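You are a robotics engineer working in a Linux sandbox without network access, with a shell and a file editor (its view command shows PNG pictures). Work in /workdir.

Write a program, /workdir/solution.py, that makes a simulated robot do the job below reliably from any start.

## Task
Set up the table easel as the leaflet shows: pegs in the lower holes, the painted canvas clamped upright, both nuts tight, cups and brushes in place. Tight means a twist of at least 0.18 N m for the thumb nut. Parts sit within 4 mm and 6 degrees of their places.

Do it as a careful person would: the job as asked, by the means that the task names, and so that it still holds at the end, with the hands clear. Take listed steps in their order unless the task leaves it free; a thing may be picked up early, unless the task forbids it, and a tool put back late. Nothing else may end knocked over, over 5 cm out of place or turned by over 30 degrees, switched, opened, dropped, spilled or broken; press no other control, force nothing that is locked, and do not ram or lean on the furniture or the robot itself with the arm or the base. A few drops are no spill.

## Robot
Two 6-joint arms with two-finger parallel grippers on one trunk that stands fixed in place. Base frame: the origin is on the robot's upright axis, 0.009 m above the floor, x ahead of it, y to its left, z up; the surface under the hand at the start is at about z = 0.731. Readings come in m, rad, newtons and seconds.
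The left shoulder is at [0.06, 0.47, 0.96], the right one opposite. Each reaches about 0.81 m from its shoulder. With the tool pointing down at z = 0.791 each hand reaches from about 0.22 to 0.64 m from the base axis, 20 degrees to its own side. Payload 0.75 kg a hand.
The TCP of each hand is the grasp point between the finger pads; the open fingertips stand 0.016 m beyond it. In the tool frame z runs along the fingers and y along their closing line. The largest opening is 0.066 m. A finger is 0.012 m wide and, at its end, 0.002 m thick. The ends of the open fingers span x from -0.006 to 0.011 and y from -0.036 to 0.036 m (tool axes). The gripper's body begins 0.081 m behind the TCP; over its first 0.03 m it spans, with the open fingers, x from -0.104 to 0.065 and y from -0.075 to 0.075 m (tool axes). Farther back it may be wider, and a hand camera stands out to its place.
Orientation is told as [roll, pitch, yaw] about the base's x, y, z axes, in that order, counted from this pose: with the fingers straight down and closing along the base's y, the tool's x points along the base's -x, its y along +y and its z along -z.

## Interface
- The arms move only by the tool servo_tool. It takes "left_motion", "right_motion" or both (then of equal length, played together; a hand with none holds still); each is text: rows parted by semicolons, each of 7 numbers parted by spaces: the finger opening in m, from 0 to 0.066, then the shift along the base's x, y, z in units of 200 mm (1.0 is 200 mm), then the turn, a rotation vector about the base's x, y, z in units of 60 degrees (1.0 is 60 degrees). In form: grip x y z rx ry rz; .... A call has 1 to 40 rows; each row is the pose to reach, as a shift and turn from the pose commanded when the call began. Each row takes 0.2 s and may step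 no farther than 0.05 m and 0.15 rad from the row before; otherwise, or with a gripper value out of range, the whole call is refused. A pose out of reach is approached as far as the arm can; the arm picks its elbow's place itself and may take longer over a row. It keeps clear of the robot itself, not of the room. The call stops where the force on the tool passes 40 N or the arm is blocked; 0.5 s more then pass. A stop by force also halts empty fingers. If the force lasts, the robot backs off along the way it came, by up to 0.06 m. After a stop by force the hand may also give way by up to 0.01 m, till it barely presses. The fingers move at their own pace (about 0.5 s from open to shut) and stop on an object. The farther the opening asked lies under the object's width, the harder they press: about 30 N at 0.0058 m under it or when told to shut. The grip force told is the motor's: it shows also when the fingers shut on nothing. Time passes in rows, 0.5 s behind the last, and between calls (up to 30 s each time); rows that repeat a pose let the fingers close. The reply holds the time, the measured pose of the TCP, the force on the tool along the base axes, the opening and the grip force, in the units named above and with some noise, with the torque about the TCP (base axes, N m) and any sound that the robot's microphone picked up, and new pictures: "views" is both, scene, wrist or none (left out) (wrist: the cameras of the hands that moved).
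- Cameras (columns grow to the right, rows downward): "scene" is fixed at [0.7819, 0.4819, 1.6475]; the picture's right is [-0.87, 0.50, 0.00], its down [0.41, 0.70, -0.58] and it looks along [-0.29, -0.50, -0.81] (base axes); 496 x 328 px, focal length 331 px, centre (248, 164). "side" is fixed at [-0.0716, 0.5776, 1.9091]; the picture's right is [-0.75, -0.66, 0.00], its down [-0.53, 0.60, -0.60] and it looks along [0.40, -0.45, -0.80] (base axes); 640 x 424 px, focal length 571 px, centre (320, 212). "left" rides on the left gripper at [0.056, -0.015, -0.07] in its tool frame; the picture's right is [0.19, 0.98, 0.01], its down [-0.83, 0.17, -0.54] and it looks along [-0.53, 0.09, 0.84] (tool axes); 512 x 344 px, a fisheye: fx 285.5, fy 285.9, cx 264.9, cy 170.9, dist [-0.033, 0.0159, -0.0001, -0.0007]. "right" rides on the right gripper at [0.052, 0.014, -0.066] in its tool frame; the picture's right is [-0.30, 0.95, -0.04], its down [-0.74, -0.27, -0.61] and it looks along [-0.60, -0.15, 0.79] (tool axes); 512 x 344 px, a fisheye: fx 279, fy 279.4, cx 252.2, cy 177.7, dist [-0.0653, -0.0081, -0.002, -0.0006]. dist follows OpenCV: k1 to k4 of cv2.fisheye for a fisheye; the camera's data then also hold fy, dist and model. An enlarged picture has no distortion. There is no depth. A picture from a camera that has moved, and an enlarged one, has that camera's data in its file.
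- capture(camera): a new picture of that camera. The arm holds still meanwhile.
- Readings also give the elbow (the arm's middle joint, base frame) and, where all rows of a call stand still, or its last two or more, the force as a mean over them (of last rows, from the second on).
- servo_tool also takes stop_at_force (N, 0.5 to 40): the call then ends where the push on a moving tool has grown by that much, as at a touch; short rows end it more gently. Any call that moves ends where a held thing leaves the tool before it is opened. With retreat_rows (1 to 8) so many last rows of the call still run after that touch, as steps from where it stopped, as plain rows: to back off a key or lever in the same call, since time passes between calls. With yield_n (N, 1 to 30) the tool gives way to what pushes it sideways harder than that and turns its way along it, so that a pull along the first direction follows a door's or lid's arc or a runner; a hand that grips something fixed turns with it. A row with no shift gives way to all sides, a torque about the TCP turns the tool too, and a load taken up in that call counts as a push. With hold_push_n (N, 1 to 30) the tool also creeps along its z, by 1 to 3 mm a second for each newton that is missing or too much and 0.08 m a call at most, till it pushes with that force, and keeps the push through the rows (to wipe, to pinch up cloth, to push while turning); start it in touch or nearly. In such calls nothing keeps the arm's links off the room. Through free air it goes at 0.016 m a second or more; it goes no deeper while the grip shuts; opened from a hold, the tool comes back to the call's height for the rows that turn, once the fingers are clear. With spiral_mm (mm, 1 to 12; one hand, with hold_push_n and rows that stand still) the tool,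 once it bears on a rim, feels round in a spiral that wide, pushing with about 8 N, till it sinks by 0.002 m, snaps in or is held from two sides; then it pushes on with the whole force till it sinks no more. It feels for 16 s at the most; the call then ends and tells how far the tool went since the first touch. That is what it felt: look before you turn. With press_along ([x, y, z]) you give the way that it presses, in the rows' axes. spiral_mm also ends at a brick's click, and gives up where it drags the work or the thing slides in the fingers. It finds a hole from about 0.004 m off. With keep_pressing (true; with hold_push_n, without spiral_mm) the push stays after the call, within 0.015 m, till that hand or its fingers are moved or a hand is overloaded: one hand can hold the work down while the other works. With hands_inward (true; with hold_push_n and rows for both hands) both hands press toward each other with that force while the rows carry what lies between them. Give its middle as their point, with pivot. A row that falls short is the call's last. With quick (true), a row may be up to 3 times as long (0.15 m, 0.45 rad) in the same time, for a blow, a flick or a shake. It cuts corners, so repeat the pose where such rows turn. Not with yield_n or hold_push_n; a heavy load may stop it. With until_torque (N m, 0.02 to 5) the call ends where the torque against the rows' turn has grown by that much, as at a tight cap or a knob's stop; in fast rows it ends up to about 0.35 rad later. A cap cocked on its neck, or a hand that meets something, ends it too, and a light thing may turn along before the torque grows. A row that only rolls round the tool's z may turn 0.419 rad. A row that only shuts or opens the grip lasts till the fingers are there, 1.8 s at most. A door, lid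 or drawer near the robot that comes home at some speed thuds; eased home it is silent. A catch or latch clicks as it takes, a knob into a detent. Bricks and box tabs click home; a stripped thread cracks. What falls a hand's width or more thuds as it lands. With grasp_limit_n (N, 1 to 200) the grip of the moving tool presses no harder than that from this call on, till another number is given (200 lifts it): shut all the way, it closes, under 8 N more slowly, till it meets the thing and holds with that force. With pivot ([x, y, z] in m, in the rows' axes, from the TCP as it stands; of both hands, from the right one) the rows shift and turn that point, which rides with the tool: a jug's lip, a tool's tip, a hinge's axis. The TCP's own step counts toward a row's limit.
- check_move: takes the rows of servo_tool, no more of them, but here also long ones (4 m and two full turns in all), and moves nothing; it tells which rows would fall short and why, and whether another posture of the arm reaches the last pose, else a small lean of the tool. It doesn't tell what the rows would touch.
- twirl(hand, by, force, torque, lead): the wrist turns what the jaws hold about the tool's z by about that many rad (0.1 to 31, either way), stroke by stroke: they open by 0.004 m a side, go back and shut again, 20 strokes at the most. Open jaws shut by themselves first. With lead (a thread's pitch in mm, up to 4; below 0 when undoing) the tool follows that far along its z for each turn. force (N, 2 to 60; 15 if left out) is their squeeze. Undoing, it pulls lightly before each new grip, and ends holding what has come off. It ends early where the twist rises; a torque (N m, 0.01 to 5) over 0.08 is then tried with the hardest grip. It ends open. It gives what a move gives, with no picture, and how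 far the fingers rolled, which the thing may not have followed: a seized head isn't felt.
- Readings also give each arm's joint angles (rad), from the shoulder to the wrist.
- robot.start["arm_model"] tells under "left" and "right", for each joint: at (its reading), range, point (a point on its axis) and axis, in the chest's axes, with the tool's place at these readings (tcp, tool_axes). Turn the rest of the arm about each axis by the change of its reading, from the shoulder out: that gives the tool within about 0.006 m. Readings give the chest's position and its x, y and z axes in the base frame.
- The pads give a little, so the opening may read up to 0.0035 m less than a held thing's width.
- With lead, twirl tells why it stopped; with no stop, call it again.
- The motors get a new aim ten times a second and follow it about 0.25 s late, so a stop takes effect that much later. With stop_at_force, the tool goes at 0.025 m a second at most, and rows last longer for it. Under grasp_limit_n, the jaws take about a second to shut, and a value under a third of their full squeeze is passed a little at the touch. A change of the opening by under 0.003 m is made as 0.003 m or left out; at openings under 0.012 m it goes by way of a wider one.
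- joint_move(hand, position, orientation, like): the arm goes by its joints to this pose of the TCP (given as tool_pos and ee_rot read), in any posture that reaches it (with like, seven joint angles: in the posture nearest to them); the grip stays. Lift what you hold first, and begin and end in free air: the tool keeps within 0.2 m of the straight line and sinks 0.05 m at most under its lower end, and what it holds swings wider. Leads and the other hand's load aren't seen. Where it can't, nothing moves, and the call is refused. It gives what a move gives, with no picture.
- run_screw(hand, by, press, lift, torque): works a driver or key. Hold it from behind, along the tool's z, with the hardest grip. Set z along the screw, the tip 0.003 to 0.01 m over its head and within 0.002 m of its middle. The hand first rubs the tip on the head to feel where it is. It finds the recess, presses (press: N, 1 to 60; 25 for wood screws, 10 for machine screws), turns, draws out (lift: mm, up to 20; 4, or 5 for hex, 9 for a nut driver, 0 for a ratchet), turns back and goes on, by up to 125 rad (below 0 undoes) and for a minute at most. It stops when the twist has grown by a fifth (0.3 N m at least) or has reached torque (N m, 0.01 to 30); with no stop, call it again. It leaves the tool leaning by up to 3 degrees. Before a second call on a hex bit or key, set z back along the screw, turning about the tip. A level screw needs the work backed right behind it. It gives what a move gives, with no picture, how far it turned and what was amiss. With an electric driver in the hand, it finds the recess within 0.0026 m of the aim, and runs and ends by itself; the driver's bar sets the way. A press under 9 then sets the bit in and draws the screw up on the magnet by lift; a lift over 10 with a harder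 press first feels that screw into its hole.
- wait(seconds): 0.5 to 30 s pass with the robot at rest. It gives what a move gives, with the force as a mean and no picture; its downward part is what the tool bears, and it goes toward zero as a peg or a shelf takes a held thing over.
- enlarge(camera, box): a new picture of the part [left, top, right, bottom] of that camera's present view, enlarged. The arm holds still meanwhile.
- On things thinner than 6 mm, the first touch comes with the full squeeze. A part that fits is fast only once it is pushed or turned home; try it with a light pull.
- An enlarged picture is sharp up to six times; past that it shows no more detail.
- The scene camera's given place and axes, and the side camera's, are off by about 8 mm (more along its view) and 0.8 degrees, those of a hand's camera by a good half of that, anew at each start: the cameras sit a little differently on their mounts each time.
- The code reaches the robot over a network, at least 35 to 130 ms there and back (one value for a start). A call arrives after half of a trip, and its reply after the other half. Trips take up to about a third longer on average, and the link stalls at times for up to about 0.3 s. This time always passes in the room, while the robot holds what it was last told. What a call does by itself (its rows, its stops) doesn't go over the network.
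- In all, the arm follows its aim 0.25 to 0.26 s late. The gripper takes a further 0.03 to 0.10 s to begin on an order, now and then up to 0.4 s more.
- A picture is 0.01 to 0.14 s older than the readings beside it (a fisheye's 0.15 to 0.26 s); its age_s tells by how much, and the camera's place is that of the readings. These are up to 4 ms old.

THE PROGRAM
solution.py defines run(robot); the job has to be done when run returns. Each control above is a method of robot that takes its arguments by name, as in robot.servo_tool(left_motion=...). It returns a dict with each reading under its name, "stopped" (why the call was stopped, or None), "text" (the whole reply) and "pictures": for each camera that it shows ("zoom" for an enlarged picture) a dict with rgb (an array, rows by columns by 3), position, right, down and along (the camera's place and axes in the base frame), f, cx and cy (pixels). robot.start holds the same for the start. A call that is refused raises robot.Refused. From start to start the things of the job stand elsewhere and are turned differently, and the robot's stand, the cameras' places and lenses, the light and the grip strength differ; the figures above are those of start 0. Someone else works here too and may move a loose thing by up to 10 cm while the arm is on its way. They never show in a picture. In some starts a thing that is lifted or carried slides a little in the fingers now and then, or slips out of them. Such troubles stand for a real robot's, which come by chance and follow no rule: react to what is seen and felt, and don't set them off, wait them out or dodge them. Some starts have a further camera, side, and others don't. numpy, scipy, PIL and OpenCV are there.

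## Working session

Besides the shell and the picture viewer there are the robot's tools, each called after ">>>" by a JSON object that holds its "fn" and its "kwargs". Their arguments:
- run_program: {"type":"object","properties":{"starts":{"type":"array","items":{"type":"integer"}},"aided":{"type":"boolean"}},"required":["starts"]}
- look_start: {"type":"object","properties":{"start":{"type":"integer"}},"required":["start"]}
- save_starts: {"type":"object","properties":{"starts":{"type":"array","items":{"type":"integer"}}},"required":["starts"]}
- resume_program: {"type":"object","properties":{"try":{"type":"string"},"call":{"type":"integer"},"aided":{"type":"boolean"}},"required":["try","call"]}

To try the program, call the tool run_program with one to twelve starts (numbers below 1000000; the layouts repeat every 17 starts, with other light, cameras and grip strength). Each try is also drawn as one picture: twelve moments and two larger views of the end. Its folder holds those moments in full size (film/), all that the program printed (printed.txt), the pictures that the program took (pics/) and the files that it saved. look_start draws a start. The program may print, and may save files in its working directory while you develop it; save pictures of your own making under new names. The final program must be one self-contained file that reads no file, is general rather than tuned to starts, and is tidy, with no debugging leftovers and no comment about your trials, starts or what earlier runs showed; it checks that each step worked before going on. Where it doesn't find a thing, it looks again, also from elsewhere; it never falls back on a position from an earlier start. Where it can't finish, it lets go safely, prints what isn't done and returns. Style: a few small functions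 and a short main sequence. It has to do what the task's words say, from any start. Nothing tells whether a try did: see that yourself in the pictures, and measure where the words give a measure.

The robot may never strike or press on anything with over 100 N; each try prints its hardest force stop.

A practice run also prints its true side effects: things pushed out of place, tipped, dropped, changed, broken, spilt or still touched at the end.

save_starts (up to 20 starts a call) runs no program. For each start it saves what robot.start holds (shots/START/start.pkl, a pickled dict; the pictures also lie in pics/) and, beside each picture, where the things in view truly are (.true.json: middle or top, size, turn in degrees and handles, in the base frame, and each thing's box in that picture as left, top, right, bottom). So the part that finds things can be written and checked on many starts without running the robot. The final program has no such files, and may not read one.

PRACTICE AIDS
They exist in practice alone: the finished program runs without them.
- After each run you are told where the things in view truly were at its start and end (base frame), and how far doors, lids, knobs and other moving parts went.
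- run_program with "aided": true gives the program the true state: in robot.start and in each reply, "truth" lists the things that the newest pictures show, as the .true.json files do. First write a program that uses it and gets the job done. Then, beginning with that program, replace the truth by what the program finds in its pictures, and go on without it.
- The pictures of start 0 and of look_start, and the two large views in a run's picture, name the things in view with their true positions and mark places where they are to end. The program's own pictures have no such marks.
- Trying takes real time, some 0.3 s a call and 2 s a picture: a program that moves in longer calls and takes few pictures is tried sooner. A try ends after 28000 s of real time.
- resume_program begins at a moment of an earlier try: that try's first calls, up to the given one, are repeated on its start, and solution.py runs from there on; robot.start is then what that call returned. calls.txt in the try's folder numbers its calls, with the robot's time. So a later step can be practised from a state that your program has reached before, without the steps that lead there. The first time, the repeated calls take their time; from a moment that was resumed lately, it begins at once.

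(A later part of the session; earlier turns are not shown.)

```bash
cd /workdir && cat src/e_plan.py src/f_bench.py tools/lib.py tools/dev_common.py tools/dev_survey.py tools/dev_measure.py tools/build.py tools/embed.py tools/truths.py
```

```text
# ---------------------------------------------------------------- keeping clear

class Thing:
    def __init__(self, name, shape, at):
        self.name, self.shape, self.pose = name, shape, at


def beads(*strings):
    """Spheres (x, y, z, radius) strung between pairs of spheres given in mm."""
    spheres = []
    for first, last in strings:
        count = int(norm(np.subtract(last, first)[:3]) / (first[3] + last[3]) * 2.2) + 2
        spheres.append(np.linspace(first, last, count if first != last else 1))
    return np.vstack(spheres) * MM


FOREARM_BEADS = beads(((0, 0, 0, 45), (0, 0, 170, 30)))
FORK_BEADS = beads(((0, 0, -95, 42), (0, 0, -55, 46)), ((0, 0, 0, 40),) * 2)
WRIST_BEADS = beads(((0, 0, 28, 40), (0, 0, 55, 40)))
PALM_BEADS = beads(((-22, 0, -113, 23), (-2, 0, -113, 23)), ((-9, -67, -86, 14), (-9, 67, -86, 14)),
                   ((9, -67, -86, 14), (9, 67, -86, 14)), ((-30, 0, -93, 11),) * 2, ((22, -15, -94, 11), (22, 15, -94, 11)),
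                   ((-73, -12, -121, 16), (-73, 12, -121, 16)), ((-96, -13, -110, 16), (-96, 13, -110, 16)))
FINGER_BEADS = beads(((-4, 1.5, 13.5, 2.8), (-16, 11, -28, 10)), ((7, 1.5, 13.5, 2.8), (16, 11, -28, 10)),
                     ((1.5, 1.5, 13.5, 2.8),) * 2, ((-16, 15, -42, 14), (18, 15, -42, 14)), ((-10, 16, -62, 15), (10, 16, -62, 15)))


def hand_beads(arm, opening):
    finger = FINGER_BEADS + (0, opening / 2, 0, 0)
    camera = np.r_[arm.told_mount[:3, 3] - Z * 14 * MM, 13 * MM]
    return np.vstack([PALM_BEADS, camera, finger, finger * (1, -1, 1, 1)])


def placed(spheres, poses):
    centres = spheres[:, :3] @ np.swapaxes(poses[..., :3, :3], -1, -2) + poses[..., None, :3, 3]
    return np.concatenate([centres, np.broadcast_to(spheres[:, 3:], centres.shape[:-1] + (1,))], -1)


def arm_beads(arm, joints, hand):
    return np.concatenate([placed(spheres, poses) for spheres, poses in
                           zip((FOREARM_BEADS, FORK_BEADS, WRIST_BEADS, hand), links(joints, arm.shoulder))], -2)


class Obstacles:
    """Boxes and spheres to keep clear of."""

    def __init__(self, things, spheres=np.zeros((0, 4))):
        boxes = [(thing.pose @ middle, half) for thing in things for middle, half in thing.shape.boxes]
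        self.frames = np.array([inverse(middle)[:3] for middle, _ in boxes], np.float32)
        self.halves = np.array([half for _, half in boxes], np.float32)
        self.spheres = spheres

    def gap(self, spheres):
        """The least distance to any obstacle, for each set of spheres."""
        flat = spheres.reshape(-1, 4).astype(np.float32)
        nearest = np.full(len(flat), 0.2, np.float32)
        for frame, half in zip(self.frames, self.halves):
            beyond = np.maximum(abs(frame[:, :3] @ flat[:, :3].T + frame[:, 3:]) - half[:, None], 0)
            nearest = np.minimum(nearest, np.sqrt((beyond * beyond).sum(0)))
        if len(self.spheres):
            nearest = np.minimum(nearest, (cdist(flat[:, :3], self.spheres[:, :3]) - self.spheres[:, 3]).min(1))
        return (nearest - flat[:, 3]).reshape(spheres.shape[:-1]).min(-1)


def route(arm, goal, obstacles, hand, margin=0.02):
    """A short list of joint values by which the arm gets to the goal without touching anything."""
    start, chance = arm.joints, np.random.default_rng(0)
    ends = np.array([start, goal])
    end_gaps, end_tools = obstacles.gap(arm_beads(arm, ends, hand)), arm.tool_at(ends)[:, :3, 3]

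    def free(a, b):
        joints = np.linspace(a, b, int(abs(b - a).max() / 0.03) + 2)
        away = norm(arm.tool_at(joints)[:, None, :3, 3] - end_tools)
        needed = np.minimum(margin, (end_gaps - 0.002 + 0.12 * away).min(1))
        return (obstacles.gap(arm_beads(arm, joints, hand)) >= needed).all()

    if free(start, goal):
        return [goal]
    trees = [[start]], [[goal]]
    for attempt in range(1500):
        spread = 0.15 + attempt / 700
        guess = start + (goal - start) * chance.uniform(-0.1, 1.1) + spread * chance.normal(size=6) * (0.6, 0.6, 0.6, 1, 1, 1)
        guess = np.clip(guess - (0, 0.8 * spread, 0, 0, 0, 0), LOWEST, HIGHEST)
        grown = []
        for tree in trees:
            nearest = sorted(tree, key=lambda path: norm(path[-1] - guess))[0]
            path = next((p + [guess] for p in (tree[0], nearest) if free(p[-1], guess)), None)
            if path:
                tree.append(path)
                grown.append(path)
        if len(grown) == 2:
            return grown[0][1:] + grown[1][-2::-1]
    return None


def facing(direction, hint):
    """Axes whose z is the direction and whose x is as near to the hint as it can be."""
    z = unit(direction)
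    y = unit(np.cross(z, hint))
    return np.stack([np.cross(y, z), y, z], -1)


def sighting_pose(arm, eye, target, spin=0.0):
    """The tool's pose at which its camera stands at the eye and sees the target past the fingers."""
    axes = facing(np.subtract(target, eye), (-1, 0, -0.2)) @ turn(Z * spin) @ FREE_SIGHT.T
    return pose(eye - axes @ arm.mount[:3, 3], axes)


def box_around(view, points, least=90):
    """The square of a picture that holds these points."""
    pixels = np.clip(view.pixels(points), 0, view.size)
    side = np.clip(np.ptp(pixels, axis=0).max() + 12, least, view.size.min())
    corner = np.clip((pixels.min(0) + pixels.max(0) - side) / 2, 0, view.size - side)
    return np.r_[corner, corner + side]


# ---------------------------------------------------------------- the bench

class Trouble(Exception):
    """A step did not work out."""


TABLE_GUESS = 0.742
SURVEY = [((0.38, 0.15, 0.40), (0.47, 0.10)), ((0.36, 0.08, 0.42), (0.62, 0.03)), ((0.30, 0.12, 0.40), (0.30, 0.08)),
          ((0.45, 0.30, 0.40), (0.62, 0.30)), ((0.38, 0.40, 0.40), (0.47, 0.42)), ((0.33, 0.42, 0.40), (0.30, 0.42))]


def slab(low, high):
    return Thing("furniture", Shape().solid(np.divide(low, MM), np.divide(high, MM)), np.eye(4))


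class Bench:
    """Both arms and what is known of the things before them."""

    def __init__(self, robot):
        reply = dict(robot.start)
        self.arms = [Arm(robot, name, reply) for name in ("left", "right")]
        self.floor = TABLE_GUESS
        self.things = [slab((0.2, -1, 0), (1, 1, self.floor + 0.15)), slab((0.5, -1, 0), (1, 1, self.floor + 0.26))]
        self.furniture = [slab((-0.3, -0.7, 0), (0.2, 0.7, 0.84))]
        self.base = None
        self.sightings = []

    def other(self, arm):
        return self.arms[arm is self.arms[0]]

    def hand(self, arm):
        return hand_beads(arm, arm.opening)

    def obstacles(self, arm, without=()):
        other = self.other(arm)
        things = [thing for thing in self.things + self.furniture if thing not in without]
        return Obstacles(things, arm_beads(other, other.joints, self.hand(other)))

    def go(self, arm, joints):
        path = route(arm, joints, self.obstacles(arm), self.hand(arm))
        if path is None or not arm.travel(path):
            raise Trouble(f"the {arm.name} arm found no free way")

    def park(self, arm):
        joints = arm.solve(pose((0.27, 0.52 * arm.side, self.floor + 0.33), TOOL_DOWN))
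        if abs(joints - arm.joints).max() > 0.3:
            self.go(arm, joints)

    def overview(self, arm):
        """Wide pictures of the arm's half of the table, from high up."""
        self.park(self.other(arm))
        views = []
        for eye, target in SURVEY:
            mirror, up = np.array([1, arm.side, 1]), Z * self.floor
            self.go(arm, arm.solve(sighting_pose(arm, eye * mirror + up, np.r_[target, 0] * mirror + up)))
            views.append(arm.picture())
        return views

    def zoom(self, arm, points):
        arm.lens.pose = arm.tool @ arm.mount
        return arm.picture(box_around(arm.lens, points))

    def sight_base(self, view, span):
        """Fit the base in a view and keep the result for the calibration."""
        fit = search_base(view, self.base.pose[:3, 3], span, yaw_of(self.base.pose) + np.arange(-6, 7, 2) * DEG)
        if fit.support > 0.65 and fit.count > 450:
            self.sightings.append((view, inverse(view.pose) @ fit.pose, fit.knowledge))

    def calibrate(self, views):
        self.base.pose = calibrate(self.arms, self.sightings, self.base.pose)
        self.floor = self.base.pose[2, 3]
        for view in views + [sighting[0] for sighting in self.sightings]:
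            view.pose = view.arm.camera_for(view.told_joints)

    def varied_postures(self, arm, count):
        """Postures that differ as much as they can and all show the base."""
        chance, target = np.random.default_rng(1), carry(self.base.pose, (0, 0, 0.03))
        tools = [sighting_pose(arm, target + unit(chance.normal(size=3) * 0.8 + Z) * chance.uniform(0.28, 0.33),
                               target + self.base.pose[:3, 0] * chance.uniform(-0.04, 0.04), chance.uniform(-np.pi, np.pi))
                 for _ in range(1500)]
        joints = arm.solve([tool for tool in tools if tool[2, 2] < -0.3])
        joints = joints[leeway(joints) > 0.1]
        joints = joints[self.obstacles(arm).gap(arm_beads(arm, joints, self.hand(arm))) > 0.04]
        chosen, weights = [arm.joints], (2, 2, 2, 1, 1.5, 0.5)
        for _ in range(count):
            chosen.append(joints[cdist(joints * weights, np.array(chosen) * weights).min(1).argmax()])
        return sorted(chosen[1:], key=lambda q: q[5])

    def survey(self):
        views = self.overview(self.arms[0]) + self.overview(self.arms[1])
        fit = max((search_base(view, np.array([0.45, 0, self.floor]), 0.3, np.arange(0, 360, 3) * DEG)
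                   for view in views[::len(SURVEY)]), key=lambda fit: fit.support * min(fit.count, 700))
        self.base = Thing("base", BASE, fit.pose)
        for view in views:
            self.sight_base(view, 0.06)
        self.calibrate(views)
        corners = np.array([(x, y, 0.02) for x in (-0.15, 0.15) for y in (-0.08, 0.08)])
        for arm in self.arms[::-1]:
            self.park(self.other(arm))
            for joints in self.varied_postures(arm, 5):
                self.go(arm, joints)
                self.sight_base(self.zoom(arm, carry(self.base.pose, corners)), 0.03)
                self.calibrate(views)
        return views
import sys,glob,pickle,os
sys.path[:0]=['/workdir/tools']
for _f in sorted(glob.glob('/workdir/src/*.py')): exec(compile(open(_f).read(),_f,'exec'))
from mont import mont
np.set_printoptions(precision=2,suppress=True,linewidth=190)
U6=np.repeat([MM,DEG],3)
class FakeRobot:
    def __init__(s,start): s.start=start
def fake(n=0): return FakeRobot(pickle.load(open(f'/workdir/shots/{n}/start.pkl','rb')))
def draw(v,items,scale=1,mask=True):
    im=v.rgb[...,::-1].copy()
    if mask: im[v.free==0]=im[v.free==0]*.7+(60,0,0)
    im=cv2.resize(im,None,fx=scale,fy=scale,interpolation=cv2.INTER_CUBIC)
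    for sh,T in items:
        eye=carry(inverse(T),v.pose[:3,3]);p,t,d=sh.outline(eye);p=p[~sh.hides(eye,p)]
        for u in v.pixels(carry(T,p)):
            if abs(u).max()<3000: cv2.circle(im,tuple(((u+.5)*scale*4-2).round().astype(int).tolist()),3,(0,255,0),-1,cv2.LINE_AA,2)
    return im
def true_pose(t): return flat_pose(*t['centre'][:2],t['foot_top_z'][0],t['yaw']*DEG)
def unpack(d):
    v=View(dict(rgb=d['rgb'],right=X,down=Y,along=Z,position=X,f=1,cx=0,cy=0));v.pose=d['pose'];v.focus=d['focus'];v.centre=d['centre'];v.dist=d['dist'];v.opening=d['opening'];v.told_joints=d['told'];v.name=d['arm'];v.mount=d['mount'];v.told_mount=d['told_mount']
    mask_fingers(v,d['mount']);return v
def kind_of(n): return {'easel upright':'upright','rest peg':'peg','picture ledge':'ledge','top clamp':'clamp','painted canvas':'canvas','dipper cup':'cup','thumb nut':'nut','easel base':'base'}.get(n,n.replace('stencil ',''))
import pickle
np.set_printoptions(precision=2, suppress=True, linewidth=190)
U6 = np.repeat([MM, DEG], 3)
LOG = open('log.txt', 'w')
def log(*a): print(*a, file=LOG, flush=True)
def pack(v):
    return dict(rgb=v.rgb, pose=v.pose, focus=v.focus, centre=v.centre, dist=v.dist, arm=v.arm.name, opening=v.opening, told=v.told_joints, mount=v.arm.mount, told_mount=v.arm.told_mount)
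def arm_state(a): return dict(offsets=a.offsets, shoulder=a.shoulder, mount=a.mount, aim=a.aim, way=a.way, opening=a.opening)
def run(robot):
    t0 = time.time()
    b = Bench(robot)
    views = b.survey()
    print('survey', round(time.time() - t0), 's; sightings', len(b.sightings))
    for a in b.arms: log(a.name, a.offsets / DEG, (a.shoulder - a.told_shoulder) / MM, twist_to(a.told_mount, a.mount) / U6)
    E = np.array([twist_to(b.base.pose, v.pose @ f) / U6 for v, f, k in b.sightings]); log(E)
    extra = []; S = []
    for arm in b.arms[::1]:
        b.park(b.other(arm))
        for x, tilt in ((0.06, 0.3), (0.06, 0.8)):
            x *= np.sign(b.base.pose[1, 0]) * arm.side
            target = carry(b.base.pose, (x, 0, 0.05))
            eye = target + 0.23 * np.array([-np.sin(tilt) * .6, np.sin(tilt) * .8 * arm.side, np.cos(tilt)])
            T = sighting_pose(arm, eye, target, arm.side * tilt); q = arm.solve(T)
            if leeway(q) < 0.03 or b.obstacles(arm).gap(arm_beads(arm, q, b.hand(arm))) < 0: continue
            b.go(arm, q); e0 = twist_to(T, arm.tool) / U6; t1 = arm.reply['time_s']; ok = arm.settle(T)
            log('arrive', e0, 'settled', ok, twist_to(T, arm.tool) / U6, round(arm.reply['time_s'] - t1, 1))
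            v = b.zoom(arm, target + np.array([[.07, .07, 0], [-.07, -.07, 0], [.07, -.07, 0], [-.07, .07, 0]])); extra.append(v)
            f = Fit([v], BASE, b.base.pose, [.005] * 3 + [.02] * 3, reach=4 * MM)
            S.append((carry(f.pose, (x, 0, .058)) - carry(b.base.pose, (x, 0, .058))) / MM); log('check', S[-1], twist_to(b.base.pose, f.pose) / U6, f.support)
    print('resid rms', np.sqrt((E ** 2).mean(0)), 'check', norm(np.array(S)))
    pickle.dump(dict(views=[pack(v) for v in views], sight=[(pack(v), f, k) for v, f, k in b.sightings], extra=[pack(v) for v in extra], base=b.base.pose, arms=[arm_state(a) for a in b.arms], truth=robot.start.get('truth')), open('survey.pkl', 'wb'))
def true_pose(t): return flat_pose(*t['centre'][:2], t['foot_top_z'][0], t['yaw'] * DEG)
def run(robot):
    t0 = time.time()
    first = dict(robot.start); print(list(first.keys())[-4:], list(first.get('pictures', {})))
    class R:
        start = dict(first, arm_model={n: dict(point=[0, [.06, s * .47, 0]]) for n, s in (('left', 1), ('right', -1))}, pictures={n: robot.capture(camera=n)['pictures'][n] for n in ('left', 'right')})
        start.update({k: v for k, v in robot.wait(seconds=.5).items() if k != 'pictures'})
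        def __getattr__(s, k): return getattr(robot, k)
    b = Bench(R())
    for a, s in zip(b.arms, STATE['arms']): a.__dict__.update(s)
    tr = STATE['truth']; W = STATE['base'] @ inverse(true_pose(tr[0]))
    b.base = Thing('base', BASE, STATE['base']); b.floor = b.base.pose[2, 3]
    b.things = [b.base] + [Thing(t['name'], Shape().solid(np.array(t['size']) * (-500, -500, 0), np.array(t['size']) * (500, 500, 1000)), W @ true_pose(t)) for t in tr[1:]]
    b.furniture += [slab((0.24, -1, 0), (1, 1, b.floor + .012)), slab((0.70, -.4, 0), (1, .4, 1.02))]
    chance = np.random.default_rng(0); out = []
    def looks(arm, thing, at, size, n, dist=(.15, .2), up=.5):
        target = carry(thing.pose, np.array(at) * MM)
        eyes = target + unit(chance.normal(size=(2500, 3)) + Z * up) * chance.uniform(*dist, (2500, 1))
        joints = arm.solve([sighting_pose(arm, e, target, chance.uniform(-np.pi, np.pi)) for e in eyes])
        k = leeway(joints) > .08; joints, eyes = joints[k], eyes[k]
        k = b.obstacles(arm).gap(arm_beads(arm, joints, b.hand(arm))) > .022; joints, eyes = joints[k], eyes[k]
        k = [not any(t.shape.hides(carry(inverse(t.pose), e), carry(inverse(t.pose), target[None]), .008)[0] for t in b.things if t is not thing) for e in eyes]; joints, eyes = joints[k], eyes[k]
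        if not len(joints): return log('none', thing.name)
        pick = [eyes[:, 2].argmin()]
        for _ in range(n - 1): pick.append(cdist(eyes, eyes[pick]).min(1).argmax())
        for i in pick:
            near = np.where(norm(eyes - eyes[i]) < .03)[0]; i = near[abs(joints[near] - arm.joints).max(1).argmin()]
            try: b.go(arm, joints[i])
            except Trouble as e: log(e, arm.reply['stopped']); continue
            out.append((thing.name, at, thing.pose, pack(b.zoom(arm, target + np.vstack([np.eye(3), -np.eye(3)]) * size * MM))))
    T = lambda name, k=0: [t for t in b.things if name in t.name][k]
    L, Rr = b.arms
    looks(Rr, T('peg'), (0, 0, 17), 22, 4); looks(Rr, T('nut'), (0, 0, 8), 22, 4); looks(Rr, T('cup'), (0, 0, 20), 30, 4)
    for n in ('blue', 'green', 'yellow'): looks(Rr, T(n), (0, 0, 55), 65, 3, (.18, .24))
    looks(Rr, T('canvas'), (0, 0, 50), 95, 3, (.22, .28))
    looks(Rr, T('upright', 1), (0, 0, 60), 70, 3, (.2, .3)); looks(Rr, T('upright', 1), (0, 0, 210), 30, 3)
    looks(Rr, b.base, (60, 1, 58), 25, 3, up=9); looks(Rr, b.base, (126, 0, 20), 20, 2, up=5)
    b.park(Rr)
    for n in ('cross', 'ledge', 'clamp', 'head'):
        t = T(n); s = np.sign(t.pose[1, 0])
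        looks(L, t, (s * 68, 0, 10), 32, 3, (.15, .22)); looks(L, t, (0, 0, 10), 85, 2, (.22, .26), 2)
    looks(L, b.base, (-122, -35, 20), 25, 2, up=3)
    pickle.dump(out, open('parts.pkl', 'wb')); out = []
    b.park(L); G = pose((.33, -.14, 1.0), turn(Z * .88) @ TOOL_DOWN); q = Rr.solve(G)
    b.go(Rr, q); target = np.array([.33, -.14, 1.07]); eye = target + (.0, .33, .03)
    b.go(L, L.solve(sighting_pose(L, eye, target, 0)))
    for k, (roll, g) in enumerate(((.88, .066), (.88 - 1.57, .066), (.88 - 1.57, .02), (.88 - 3.14, .02), (.88 + 1.57, .02), (.88 + 1.57, .0))):
        q[5] = roll; Rr.travel([q.copy()]); Rr.grip(g); Rr.grip(g)
        for c, r in ((target, .11), (target - Z * .085, .045)):
            out.append((Rr.joints, Rr.shoulder, Rr.mount, float(Rr.reading('width')), pack(b.zoom(L, c + np.vstack([np.eye(3), -np.eye(3)]) * r)), pack(Rr.picture()) if r > .1 else None))
    pickle.dump(out, open('grip.pkl', 'wb')); print(time.time() - t0)
# usage: build.py [dev files...]  -> solution.py = src/*.py + dev files
import sys,glob
def source(): return ''.join(open(f).read() for f in sorted(glob.glob('/workdir/src/*.py')))
if __name__=='__main__':
    s=source()+''.join('\n'+open(f).read() for f in sys.argv[1:])
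    compile(s,'solution.py','exec');open('/workdir/solution.py','w').write(s);print(len(s.split('\n')),'lines')
import pickle,base64,zlib
def embed(obj,path='/workdir/tmp/state.py'):
    open(path,'w').write('import pickle,base64,zlib\nSTATE=pickle.loads(zlib.decompress(base64.b64decode(%r)))\n'%base64.b64encode(zlib.compress(pickle.dumps(obj))))
import json,glob,pickle,sys
def things(s):
    out=[]
    for f in sorted(glob.glob(f'/workdir/shots/{s}/pics/*.true.json')):
        for t in json.load(open(f))['things']:
            if not any(o['name']==t['name'] and o['centre']==t['centre'] for o in out): out.append(t)
    return out
if __name__=='__main__':
    for s in map(int,sys.argv[1:]):
        d=pickle.load(open(f'/workdir/shots/{s}/start.pkl','rb'))
        print('start',s,d['left_tool_pos'],d['right_tool_pos'],[(k,v['rgb'].shape[:2],v['f'],list(v['position'].round(2).tolist())) for k,v in d['pictures'].items() if k in('scene','side')])
        print('  '+'; '.join(f"{t['name'].split()[0][:5] if 'brush' in t['name'] or 'rail' in t['name'] else t['name'].split()[-1]} {t['centre'][0]*1000:.0f},{t['centre'][1]*1000:.0f},{t['foot_top_z'][0]*1000:.0f}-{t['foot_top_z'][1]*1000:.0f} y{t['yaw']:.0f}"+(f" T{t['tilt']}" if t['tilt'] else '') for t in things(s)))
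```

View /workdir/start0/pics/000_side.png

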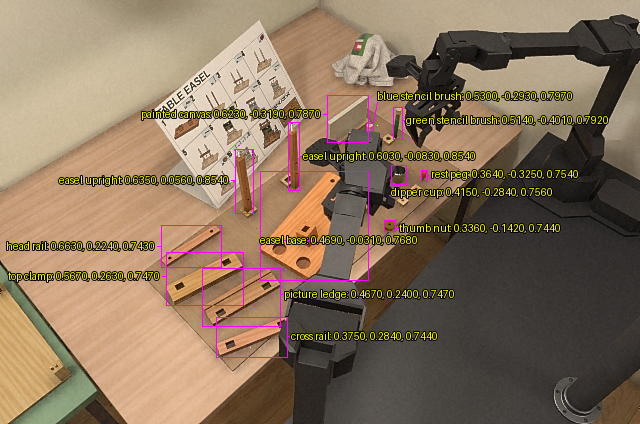

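```bash
cd /workdir && python tools/truths.py 0 1 2 3 4 5 6 7 8 9 10 11 12 13 14 15 16 | grep -v '^start' ; ls runs; ls runs/014_start0; ls tmp | head -80
```

```text
  base 469,-31,737-799 y-83; upright 635,56,737-972 y87; peg 364,-325,737-771 y-155; upright 603,-83,737-972 y98; peg 355,12,737-771 y116; cross 375,284,737-751 y65; ledge 467,240,737-758 y76; clamp 567,263,737-757 y-106; head 663,224,737-749 y-98; canvas 623,-319,737-837 y87; cup 415,-284,737-775 y107; cup 499,-517,731-769 y-92; blue 530,-293,737-858 y-135; green 514,-401,737-848 y-108; yello 503,-238,737-838 y-61; nut 336,-142,737-752 y-28
  base 466,-111,746-809 y-100; upright 633,-15,746-981 y88; peg 344,-102,746-780 y-111; upright 627,-155,746-981 y88; peg 488,-358,746-780 y-129; cross 379,175,746-760 y88; ledge 453,174,746-767 y76; clamp 574,167,746-766 y91; head 647,174,746-758 y-78; canvas 628,-390,746-846 y88; cup 441,-288,746-784 y114; cup 396,-554,740-778 y34; blue 531,-430,746-867 y90; green 531,-321,746-857 y120; yello 504,-392,746-847 y-60; nut 389,-398,746-761 y12
  base 408,69,736-799 y-87; upright 566,175,736-971 y94; peg 553,-152,736-770 y-166; upright 576,35,736-971 y-89; peg 312,-53,736-770 y40; cross 257,412,736-750 y-89; ledge 383,350,736-757 y87; clamp 476,368,736-756 y81; head 576,388,736-748 y62; canvas 601,-199,736-836 y94; cup 318,-275,736-774 y47; cup 355,-318,736-774 y149; blue 491,-295,736-857 y-172; green 493,-167,736-847 y110; yello 501,-205,736-837 y105; nut 587,-300,736-751 y-1
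  base 416,-30,751-814 y-93; upright 598,81,751-986 y85; peg 305,-33,751-785 y102; upright 587,-59,751-986 y85; peg 286,-228,751-785 y96; cross 341,265,751-765 y66; ledge 445,237,751-772 y100; clamp 533,221,751-771 y83; head 617,339,751-763 y154; canvas 578,-294,751-851 y85; cup 351,-268,751-789 y-24; cup 420,-451,745-783 y-45; blue 478,-286,751-872 y-66; green 483,-221,751-862 y-146; yello 451,-360,751-852 y47; nut 414,-275,751-766 y-113
  base 417,66,751-813 y-83; upright 565,190,751-986 y80; peg 324,-67,751-785 y-16; upright 586,52,751-986 y103; peg 464,-142,751-785 y-51; cross 275,289,751-765 y-96; ledge 470,360,751-772 y-69; clamp 368,324,751-771 y86; head 581,395,751-763 y-14; canvas 627,-210,751-851 y95; cup 450,-186,751-789 y-147; cup 534,-340,751-789 y-142; blue 526,-305,751-872 y147; green 526,-132,751-862 y49; yello 508,-237,751-852 y49; nut 572,-212,751-766 y-111
  base 369,-55,743-805 y-95; upright 558,25,743-978 y85; peg 463,-303,743-777 y-159; upright 546,-115,743-978 y85; peg 577,-359,737-771 y-66; cross 297,244,743-757 y85; ledge 410,234,743-764 y88; clamp 492,226,743-763 y81; head 582,149,743-755 y56; canvas 537,-350,743-843 y85; cup 327,-250,743-781 y24; cup 362,-452,743-781 y143; blue 410,-400,743-864 y41; green 433,-367,743-854 y142; yello 443,-277,743-844 y68; nut 259,-349,743-758 y21
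  base 456,-51,740-803 y78; upright 631,79,740-975 y86; peg 535,-260,740-774 y90; upright 619,-60,740-975 y85; peg 369,-223,740-774 y99; cross 361,251,740-754 y84; ledge 451,269,740-761 y78; clamp 555,270,740-760 y-82; head 644,275,740-752 y91; canvas 609,-295,740-840 y85; cup 419,-250,740-779 y-107; cup 458,-471,734-773 y-64; blue 500,-326,740-861 y17; green 509,-287,740-851 y-66; yello 515,-222,740-841 y-64; nut 619,-404,740-755 y-27
  base 373,-8,740-803 y-87; upright 572,103,740-975 y88; peg 594,-341,740-774 y-36; upright 567,-37,740-975 y88; peg 334,-288,740-774 y-79; cross 310,292,740-754 y86; ledge 402,280,740-761 y83; clamp 485,259,740-760 y93; head 575,267,740-752 y101; canvas 568,-272,740-840 y88; cup 262,-61,732-783 y-17 T20; cup 423,-391,740-778 y-89; blue 453,-247,740-861 y-156; green 470,-203,740-851 y160; yello 465,-333,740-841 y52; nut 259,-396,733-752 y-125 T7
  base 424,-158,750-812 y-72; upright 576,-32,750-985 y87; peg 284,-70,750-784 y-51; upright 569,-172,750-985 y-96; peg 499,-415,750-784 y-54; cross 302,176,750-764 y86; ledge 425,164,750-771 y81; clamp 517,159,750-770 y-82; head 595,209,750-762 y132; canvas 568,-407,750-850 y87; cup 285,-118,750-788 y32; cup 367,-482,750-788 y-72; blue 468,-402,750-871 y85; green 449,-330,750-861 y-77; yello 465,-467,750-851 y-9; nut 285,-283,750-765 y-3
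  base 399,24,736-799 y-77; upright 561,131,736-971 y110; peg 304,-15,736-770 y-107; upright 593,-9,736-971 y91; peg 311,-134,736-770 y-20; cross 336,283,736-750 y-87; ledge 400,285,736-757 y99; clamp 493,308,736-756 y-91; head 592,231,736-748 y-65; canvas 609,-244,736-836 y91; cup 304,-97,736-774 y-127; cup 543,-347,736-774 y-154; blue 511,-312,736-857 y-157; green 514,-267,736-847 y-139; yello 508,-203,736-837 y144; nut 456,-161,736-751 y-68
  base 416,-8,740-802 y-88; upright 581,99,740-975 y-84; peg 493,-237,740-774 y52; upright 569,-37,740-975 y100; peg 306,-231,734-768 y-9; cross 305,254,740-754 y-93; ledge 487,246,740-761 y110; clamp 377,248,740-760 y-93; head 562,278,740-752 y96; canvas 631,-273,740-840 y96; cup 444,-286,740-778 y-112; cup 586,-357,740-778 y-108; blue 539,-348,740-861 y111; green 527,-308,740-851 y158; yello 525,-219,740-841 y69; nut 325,-333,729-760 y-5 T37
  base 390,-57,742-804 y-87; upright 581,-12,742-977 y78; peg 247,-331,736-770 y107; upright 575,-155,742-977 y-90; peg 260,-363,742-776 y64; cross 365,249,742-756 y73; ledge 648,227,742-763 y-147; clamp 509,199,742-762 y-115; head 461,221,742-754 y64; canvas 560,-360,742-842 y83; cup 385,-245,742-780 y139; cup 498,-415,742-780 y-47; blue 461,-348,742-863 y18; green 453,-413,742-853 y41; yello 473,-259,742-843 y-147; nut 403,-340,742-757 y176
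  base 391,-45,740-802 y107; upright 617,47,740-975 y92; peg 472,-289,740-774 y6; upright 593,-110,740-975 y88; peg 324,-233,740-774 y-167; cross 354,242,740-754 y-100; ledge 440,248,740-761 y-95; clamp 552,205,740-760 y106; head 673,262,734-756 y23 T4; canvas 622,-328,740-840 y89; cup 564,-297,740-778 y-42; cup 594,-427,740-778 y-91; blue 501,-319,740-861 y25; green 512,-283,740-851 y172; yello 522,-413,740-841 y-123; nut 308,-328,728-759 y-51 T30
  base 417,55,750-812 y-87; upright 590,172,750-985 y95; peg 301,-315,744-778 y178; upright 594,32,750-985 y92; peg 307,-31,750-784 y-35; cross 324,426,750-764 y-109; ledge 390,337,750-771 y-110; clamp 489,376,750-770 y-96; head 604,392,750-762 y-89; canvas 611,-203,750-850 y92; cup 463,-169,750-788 y134; cup 455,-246,750-788 y-80; blue 494,-252,750-871 y154; green 511,-206,750-861 y-156; yello 509,-141,750-851 y-44; nut 552,-182,750-765 y-35
  base 423,-110,755-818 y97; upright 552,20,755-990 y90; peg 271,-335,755-789 y-55; upright 552,-120,755-990 y90; peg 283,-422,755-789 y64; cross 327,224,755-769 y86; ledge 402,194,755-776 y91; clamp 475,216,755-775 y98; head 581,284,755-767 y-148; canvas 562,-355,755-855 y90; cup 296,-238,755-793 y70; cup 350,-536,749-787 y12; blue 442,-434,755-876 y-14; green 484,-350,755-866 y41; yello 462,-290,755-856 y90; nut 284,-154,755-770 y24
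  base 428,-25,751-814 y-77; upright 600,100,751-986 y96; peg 336,-110,751-785 y-2; upright 613,-39,751-986 y96; peg 357,-273,751-785 y49; cross 291,297,751-765 y-67; ledge 385,238,751-772 y94; clamp 489,256,751-771 y122; head 592,388,751-763 y10; canvas 644,-273,751-851 y95; cup 316,-177,744-792 y-15 T15; cup 591,-321,751-789 y102; blue 550,-346,751-872 y-106; green 519,-236,751-862 y-168; yello 544,-282,751-852 y-39; nut 350,-435,744-763 y18 T7
  base 415,-43,754-816 y-84; upright 587,71,754-989 y70; peg 585,-305,754-788 y-160; upright 576,-97,754-989 y83; peg 259,-335,754-788 y-52; cross 366,220,754-768 y65; ledge 450,255,754-775 y79; clamp 549,227,754-774 y86; head 633,242,754-766 y-117; canvas 556,-332,754-854 y83; cup 370,-247,754-792 y-118; cup 501,-359,754-792 y-139; blue 458,-356,754-875 y-180; green 470,-300,754-865 y129; yello 459,-231,754-855 y109; nut 296,-55,754-769 y-112
002_start0
003_start0
004_start0
005_start14
006_start14
007_start14
008_start0
009_start0
010_start0
010_start17
010_start3
011_start0
011_start17
011_start3
011_start8
012_start0
013_start0
013_start8
014_start0
calls.txt
film
film.png
grip.pkl
log.txt
parts.pkl
pics
printed.txt
solution.py
base.pkl
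cams.pkl
f1.py
f2.py
g1.py
g2.py
g3.py
g4.py
leaf.png
leafA.png
leafB.png
m.png
m2.png
state.py
t1.py
t2.py
t3.py
t4.py
t5.py
t6.py
```

View /workdir/tmp/leaf.png

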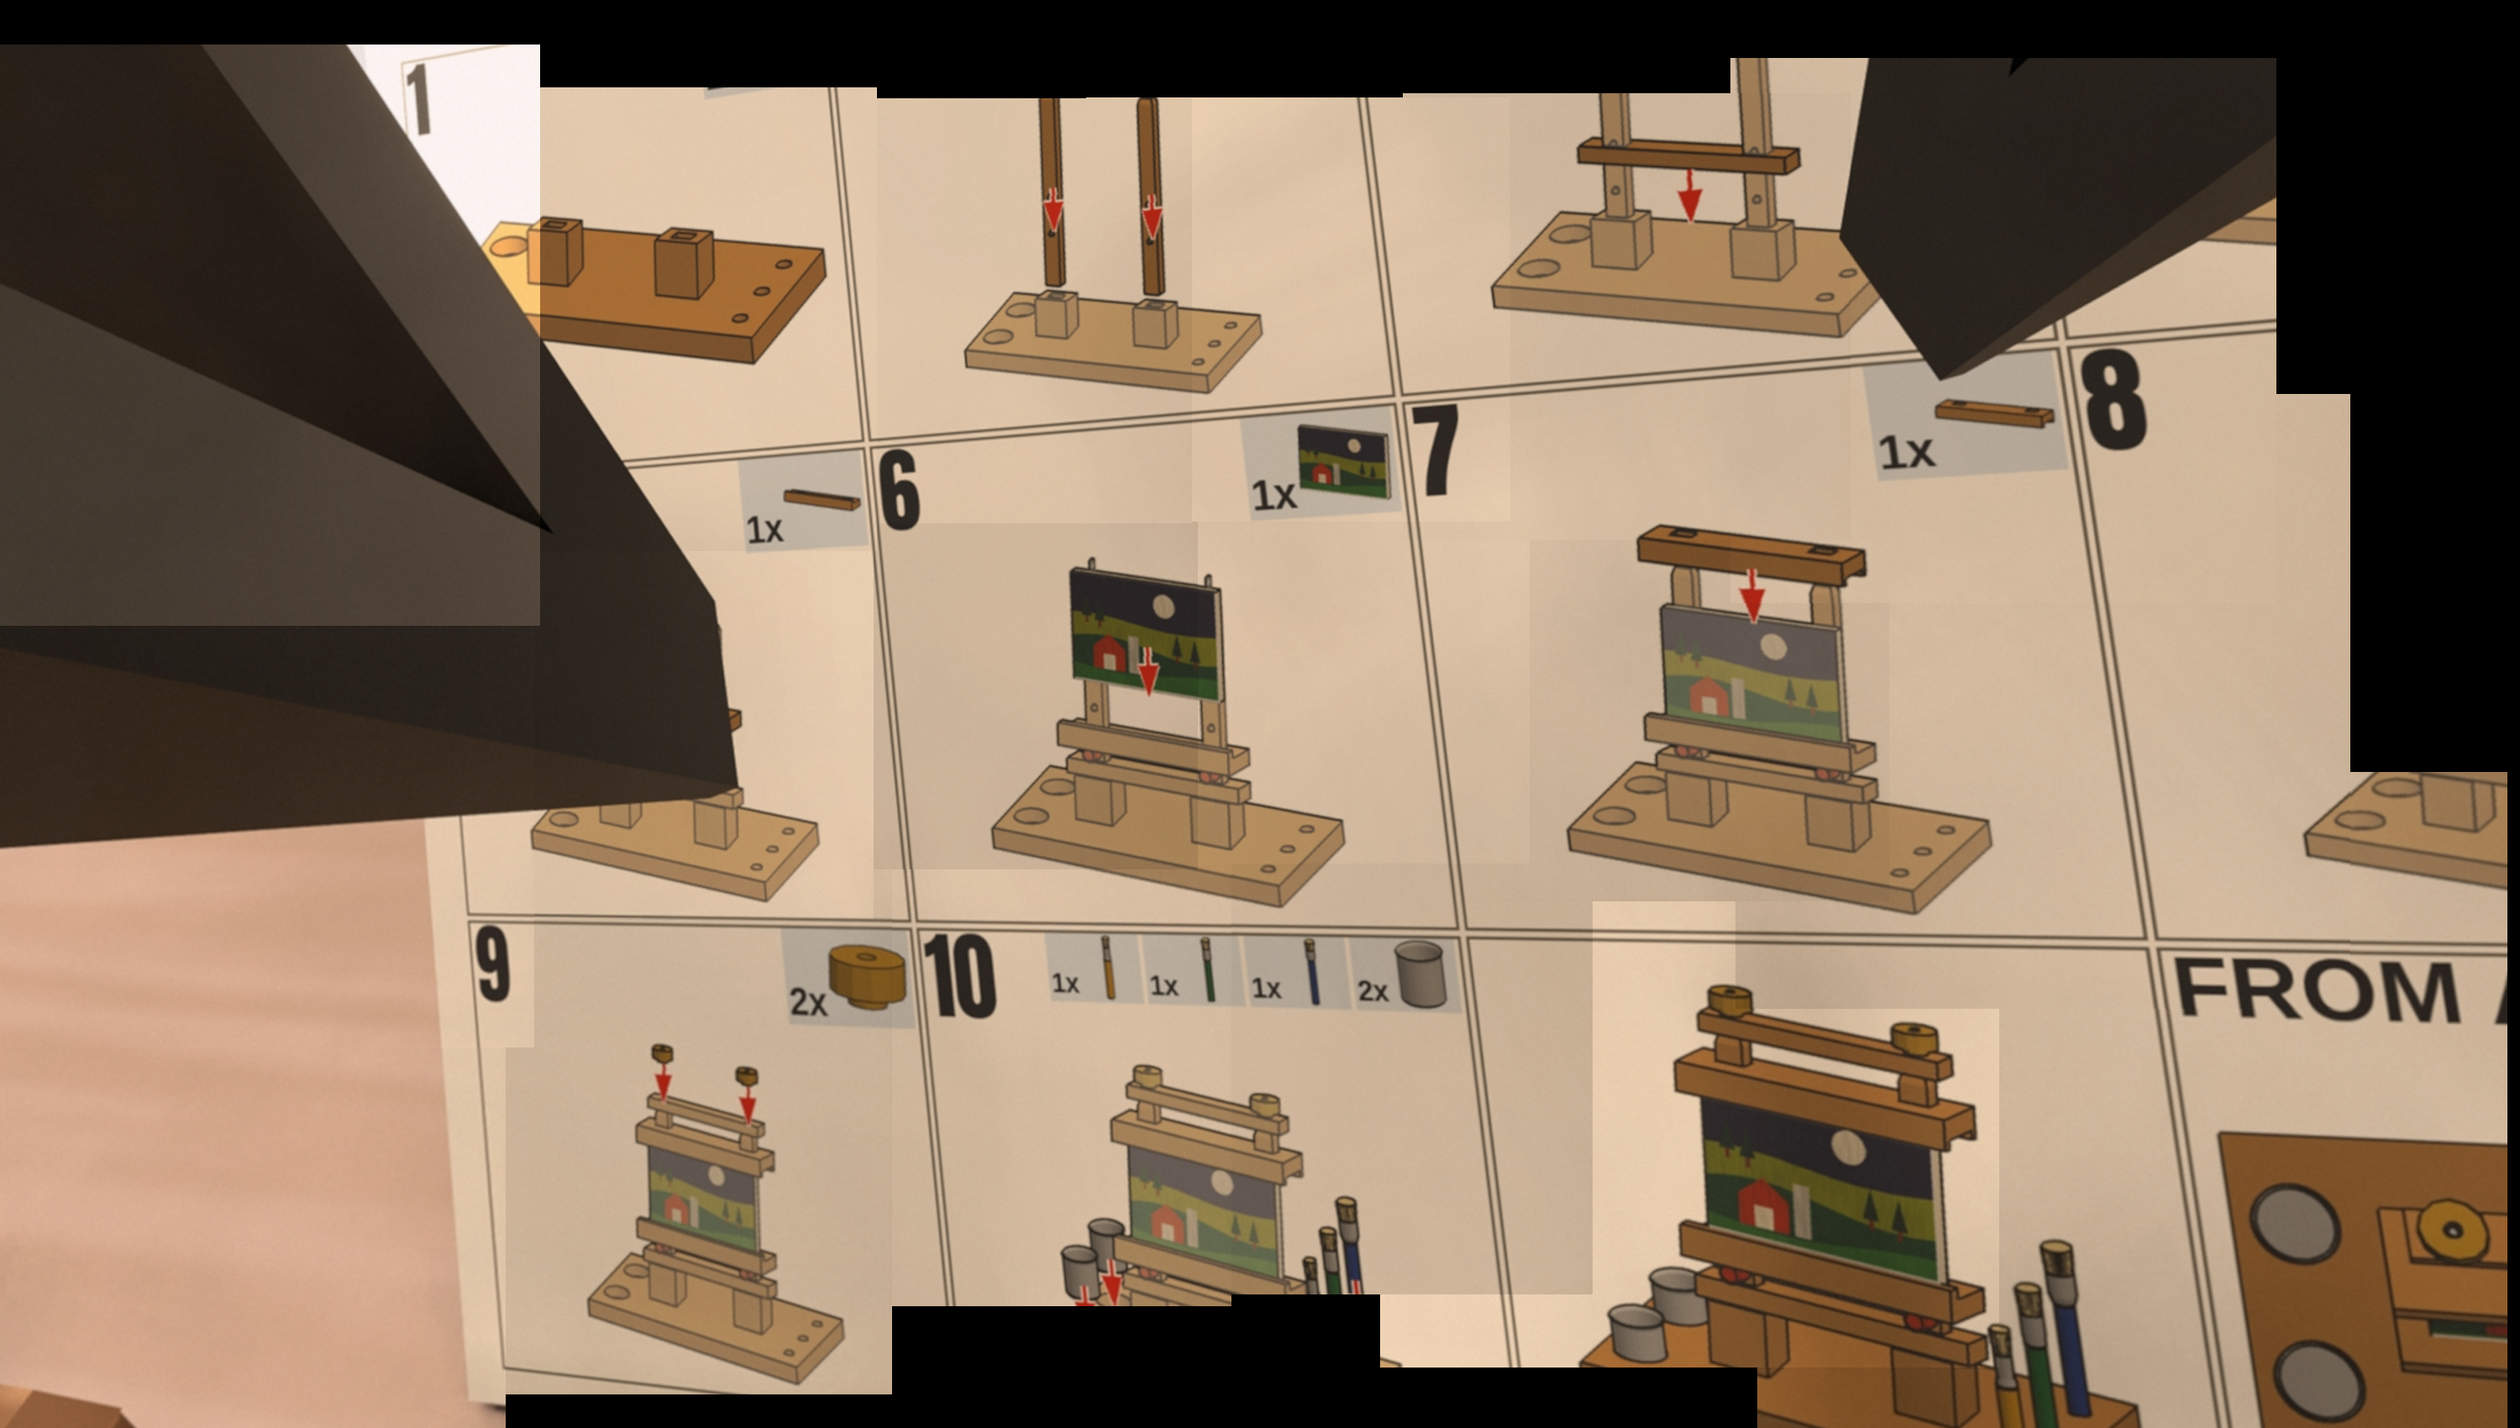

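```bash
cd /workdir && ls runs/014_start0/film | head -30; cat runs/014_start0/printed.txt | tail -30; python - <<'E'
import json
print(json.load(open('shots/0/pics/000_side.true.json')).keys())
d=json.load(open('shots/0/pics/000_side.true.json'))
for t in d['things'][:3]: print(t)
print({k:v for k,v in d.items() if k!='things'})
E
```

```text
00_0s.png
01_24s.png
02_64s.png
03_98s.png
04_122s.png
05_154s.png
06_196s.png
07_249s.png
08_313s.png
09_414s.png
10_516s.png
11_613s.png
['chest axes', '1.71 times; it has an f, cx and cy of its own', 'pictures', 'arm_model'] ['zoom']
283.3353691101074
dict_keys(['time_s', 'things'])
{'name': 'easel base', 'centre': [0.469, -0.031, 0.768], 'size': [0.296, 0.15, 0.062], 'yaw': -83.0, 'tilt': 0, 'foot_top_z': [0.737, 0.799], 'box': [260, 171, 368, 280]}
{'name': 'easel upright', 'centre': [0.635, 0.056, 0.854], 'size': [0.018, 0.014, 0.235], 'yaw': 87.0, 'tilt': 0, 'foot_top_z': [0.737, 0.972], 'box': [235, 149, 253, 213]}
{'name': 'rest peg', 'centre': [0.364, -0.325, 0.754], 'size': [0.014, 0.014, 0.034], 'yaw': -155.0, 'tilt': 0, 'foot_top_z': [0.737, 0.771], 'box': [421, 170, 427, 181]}
{'time_s': 0.0}
```

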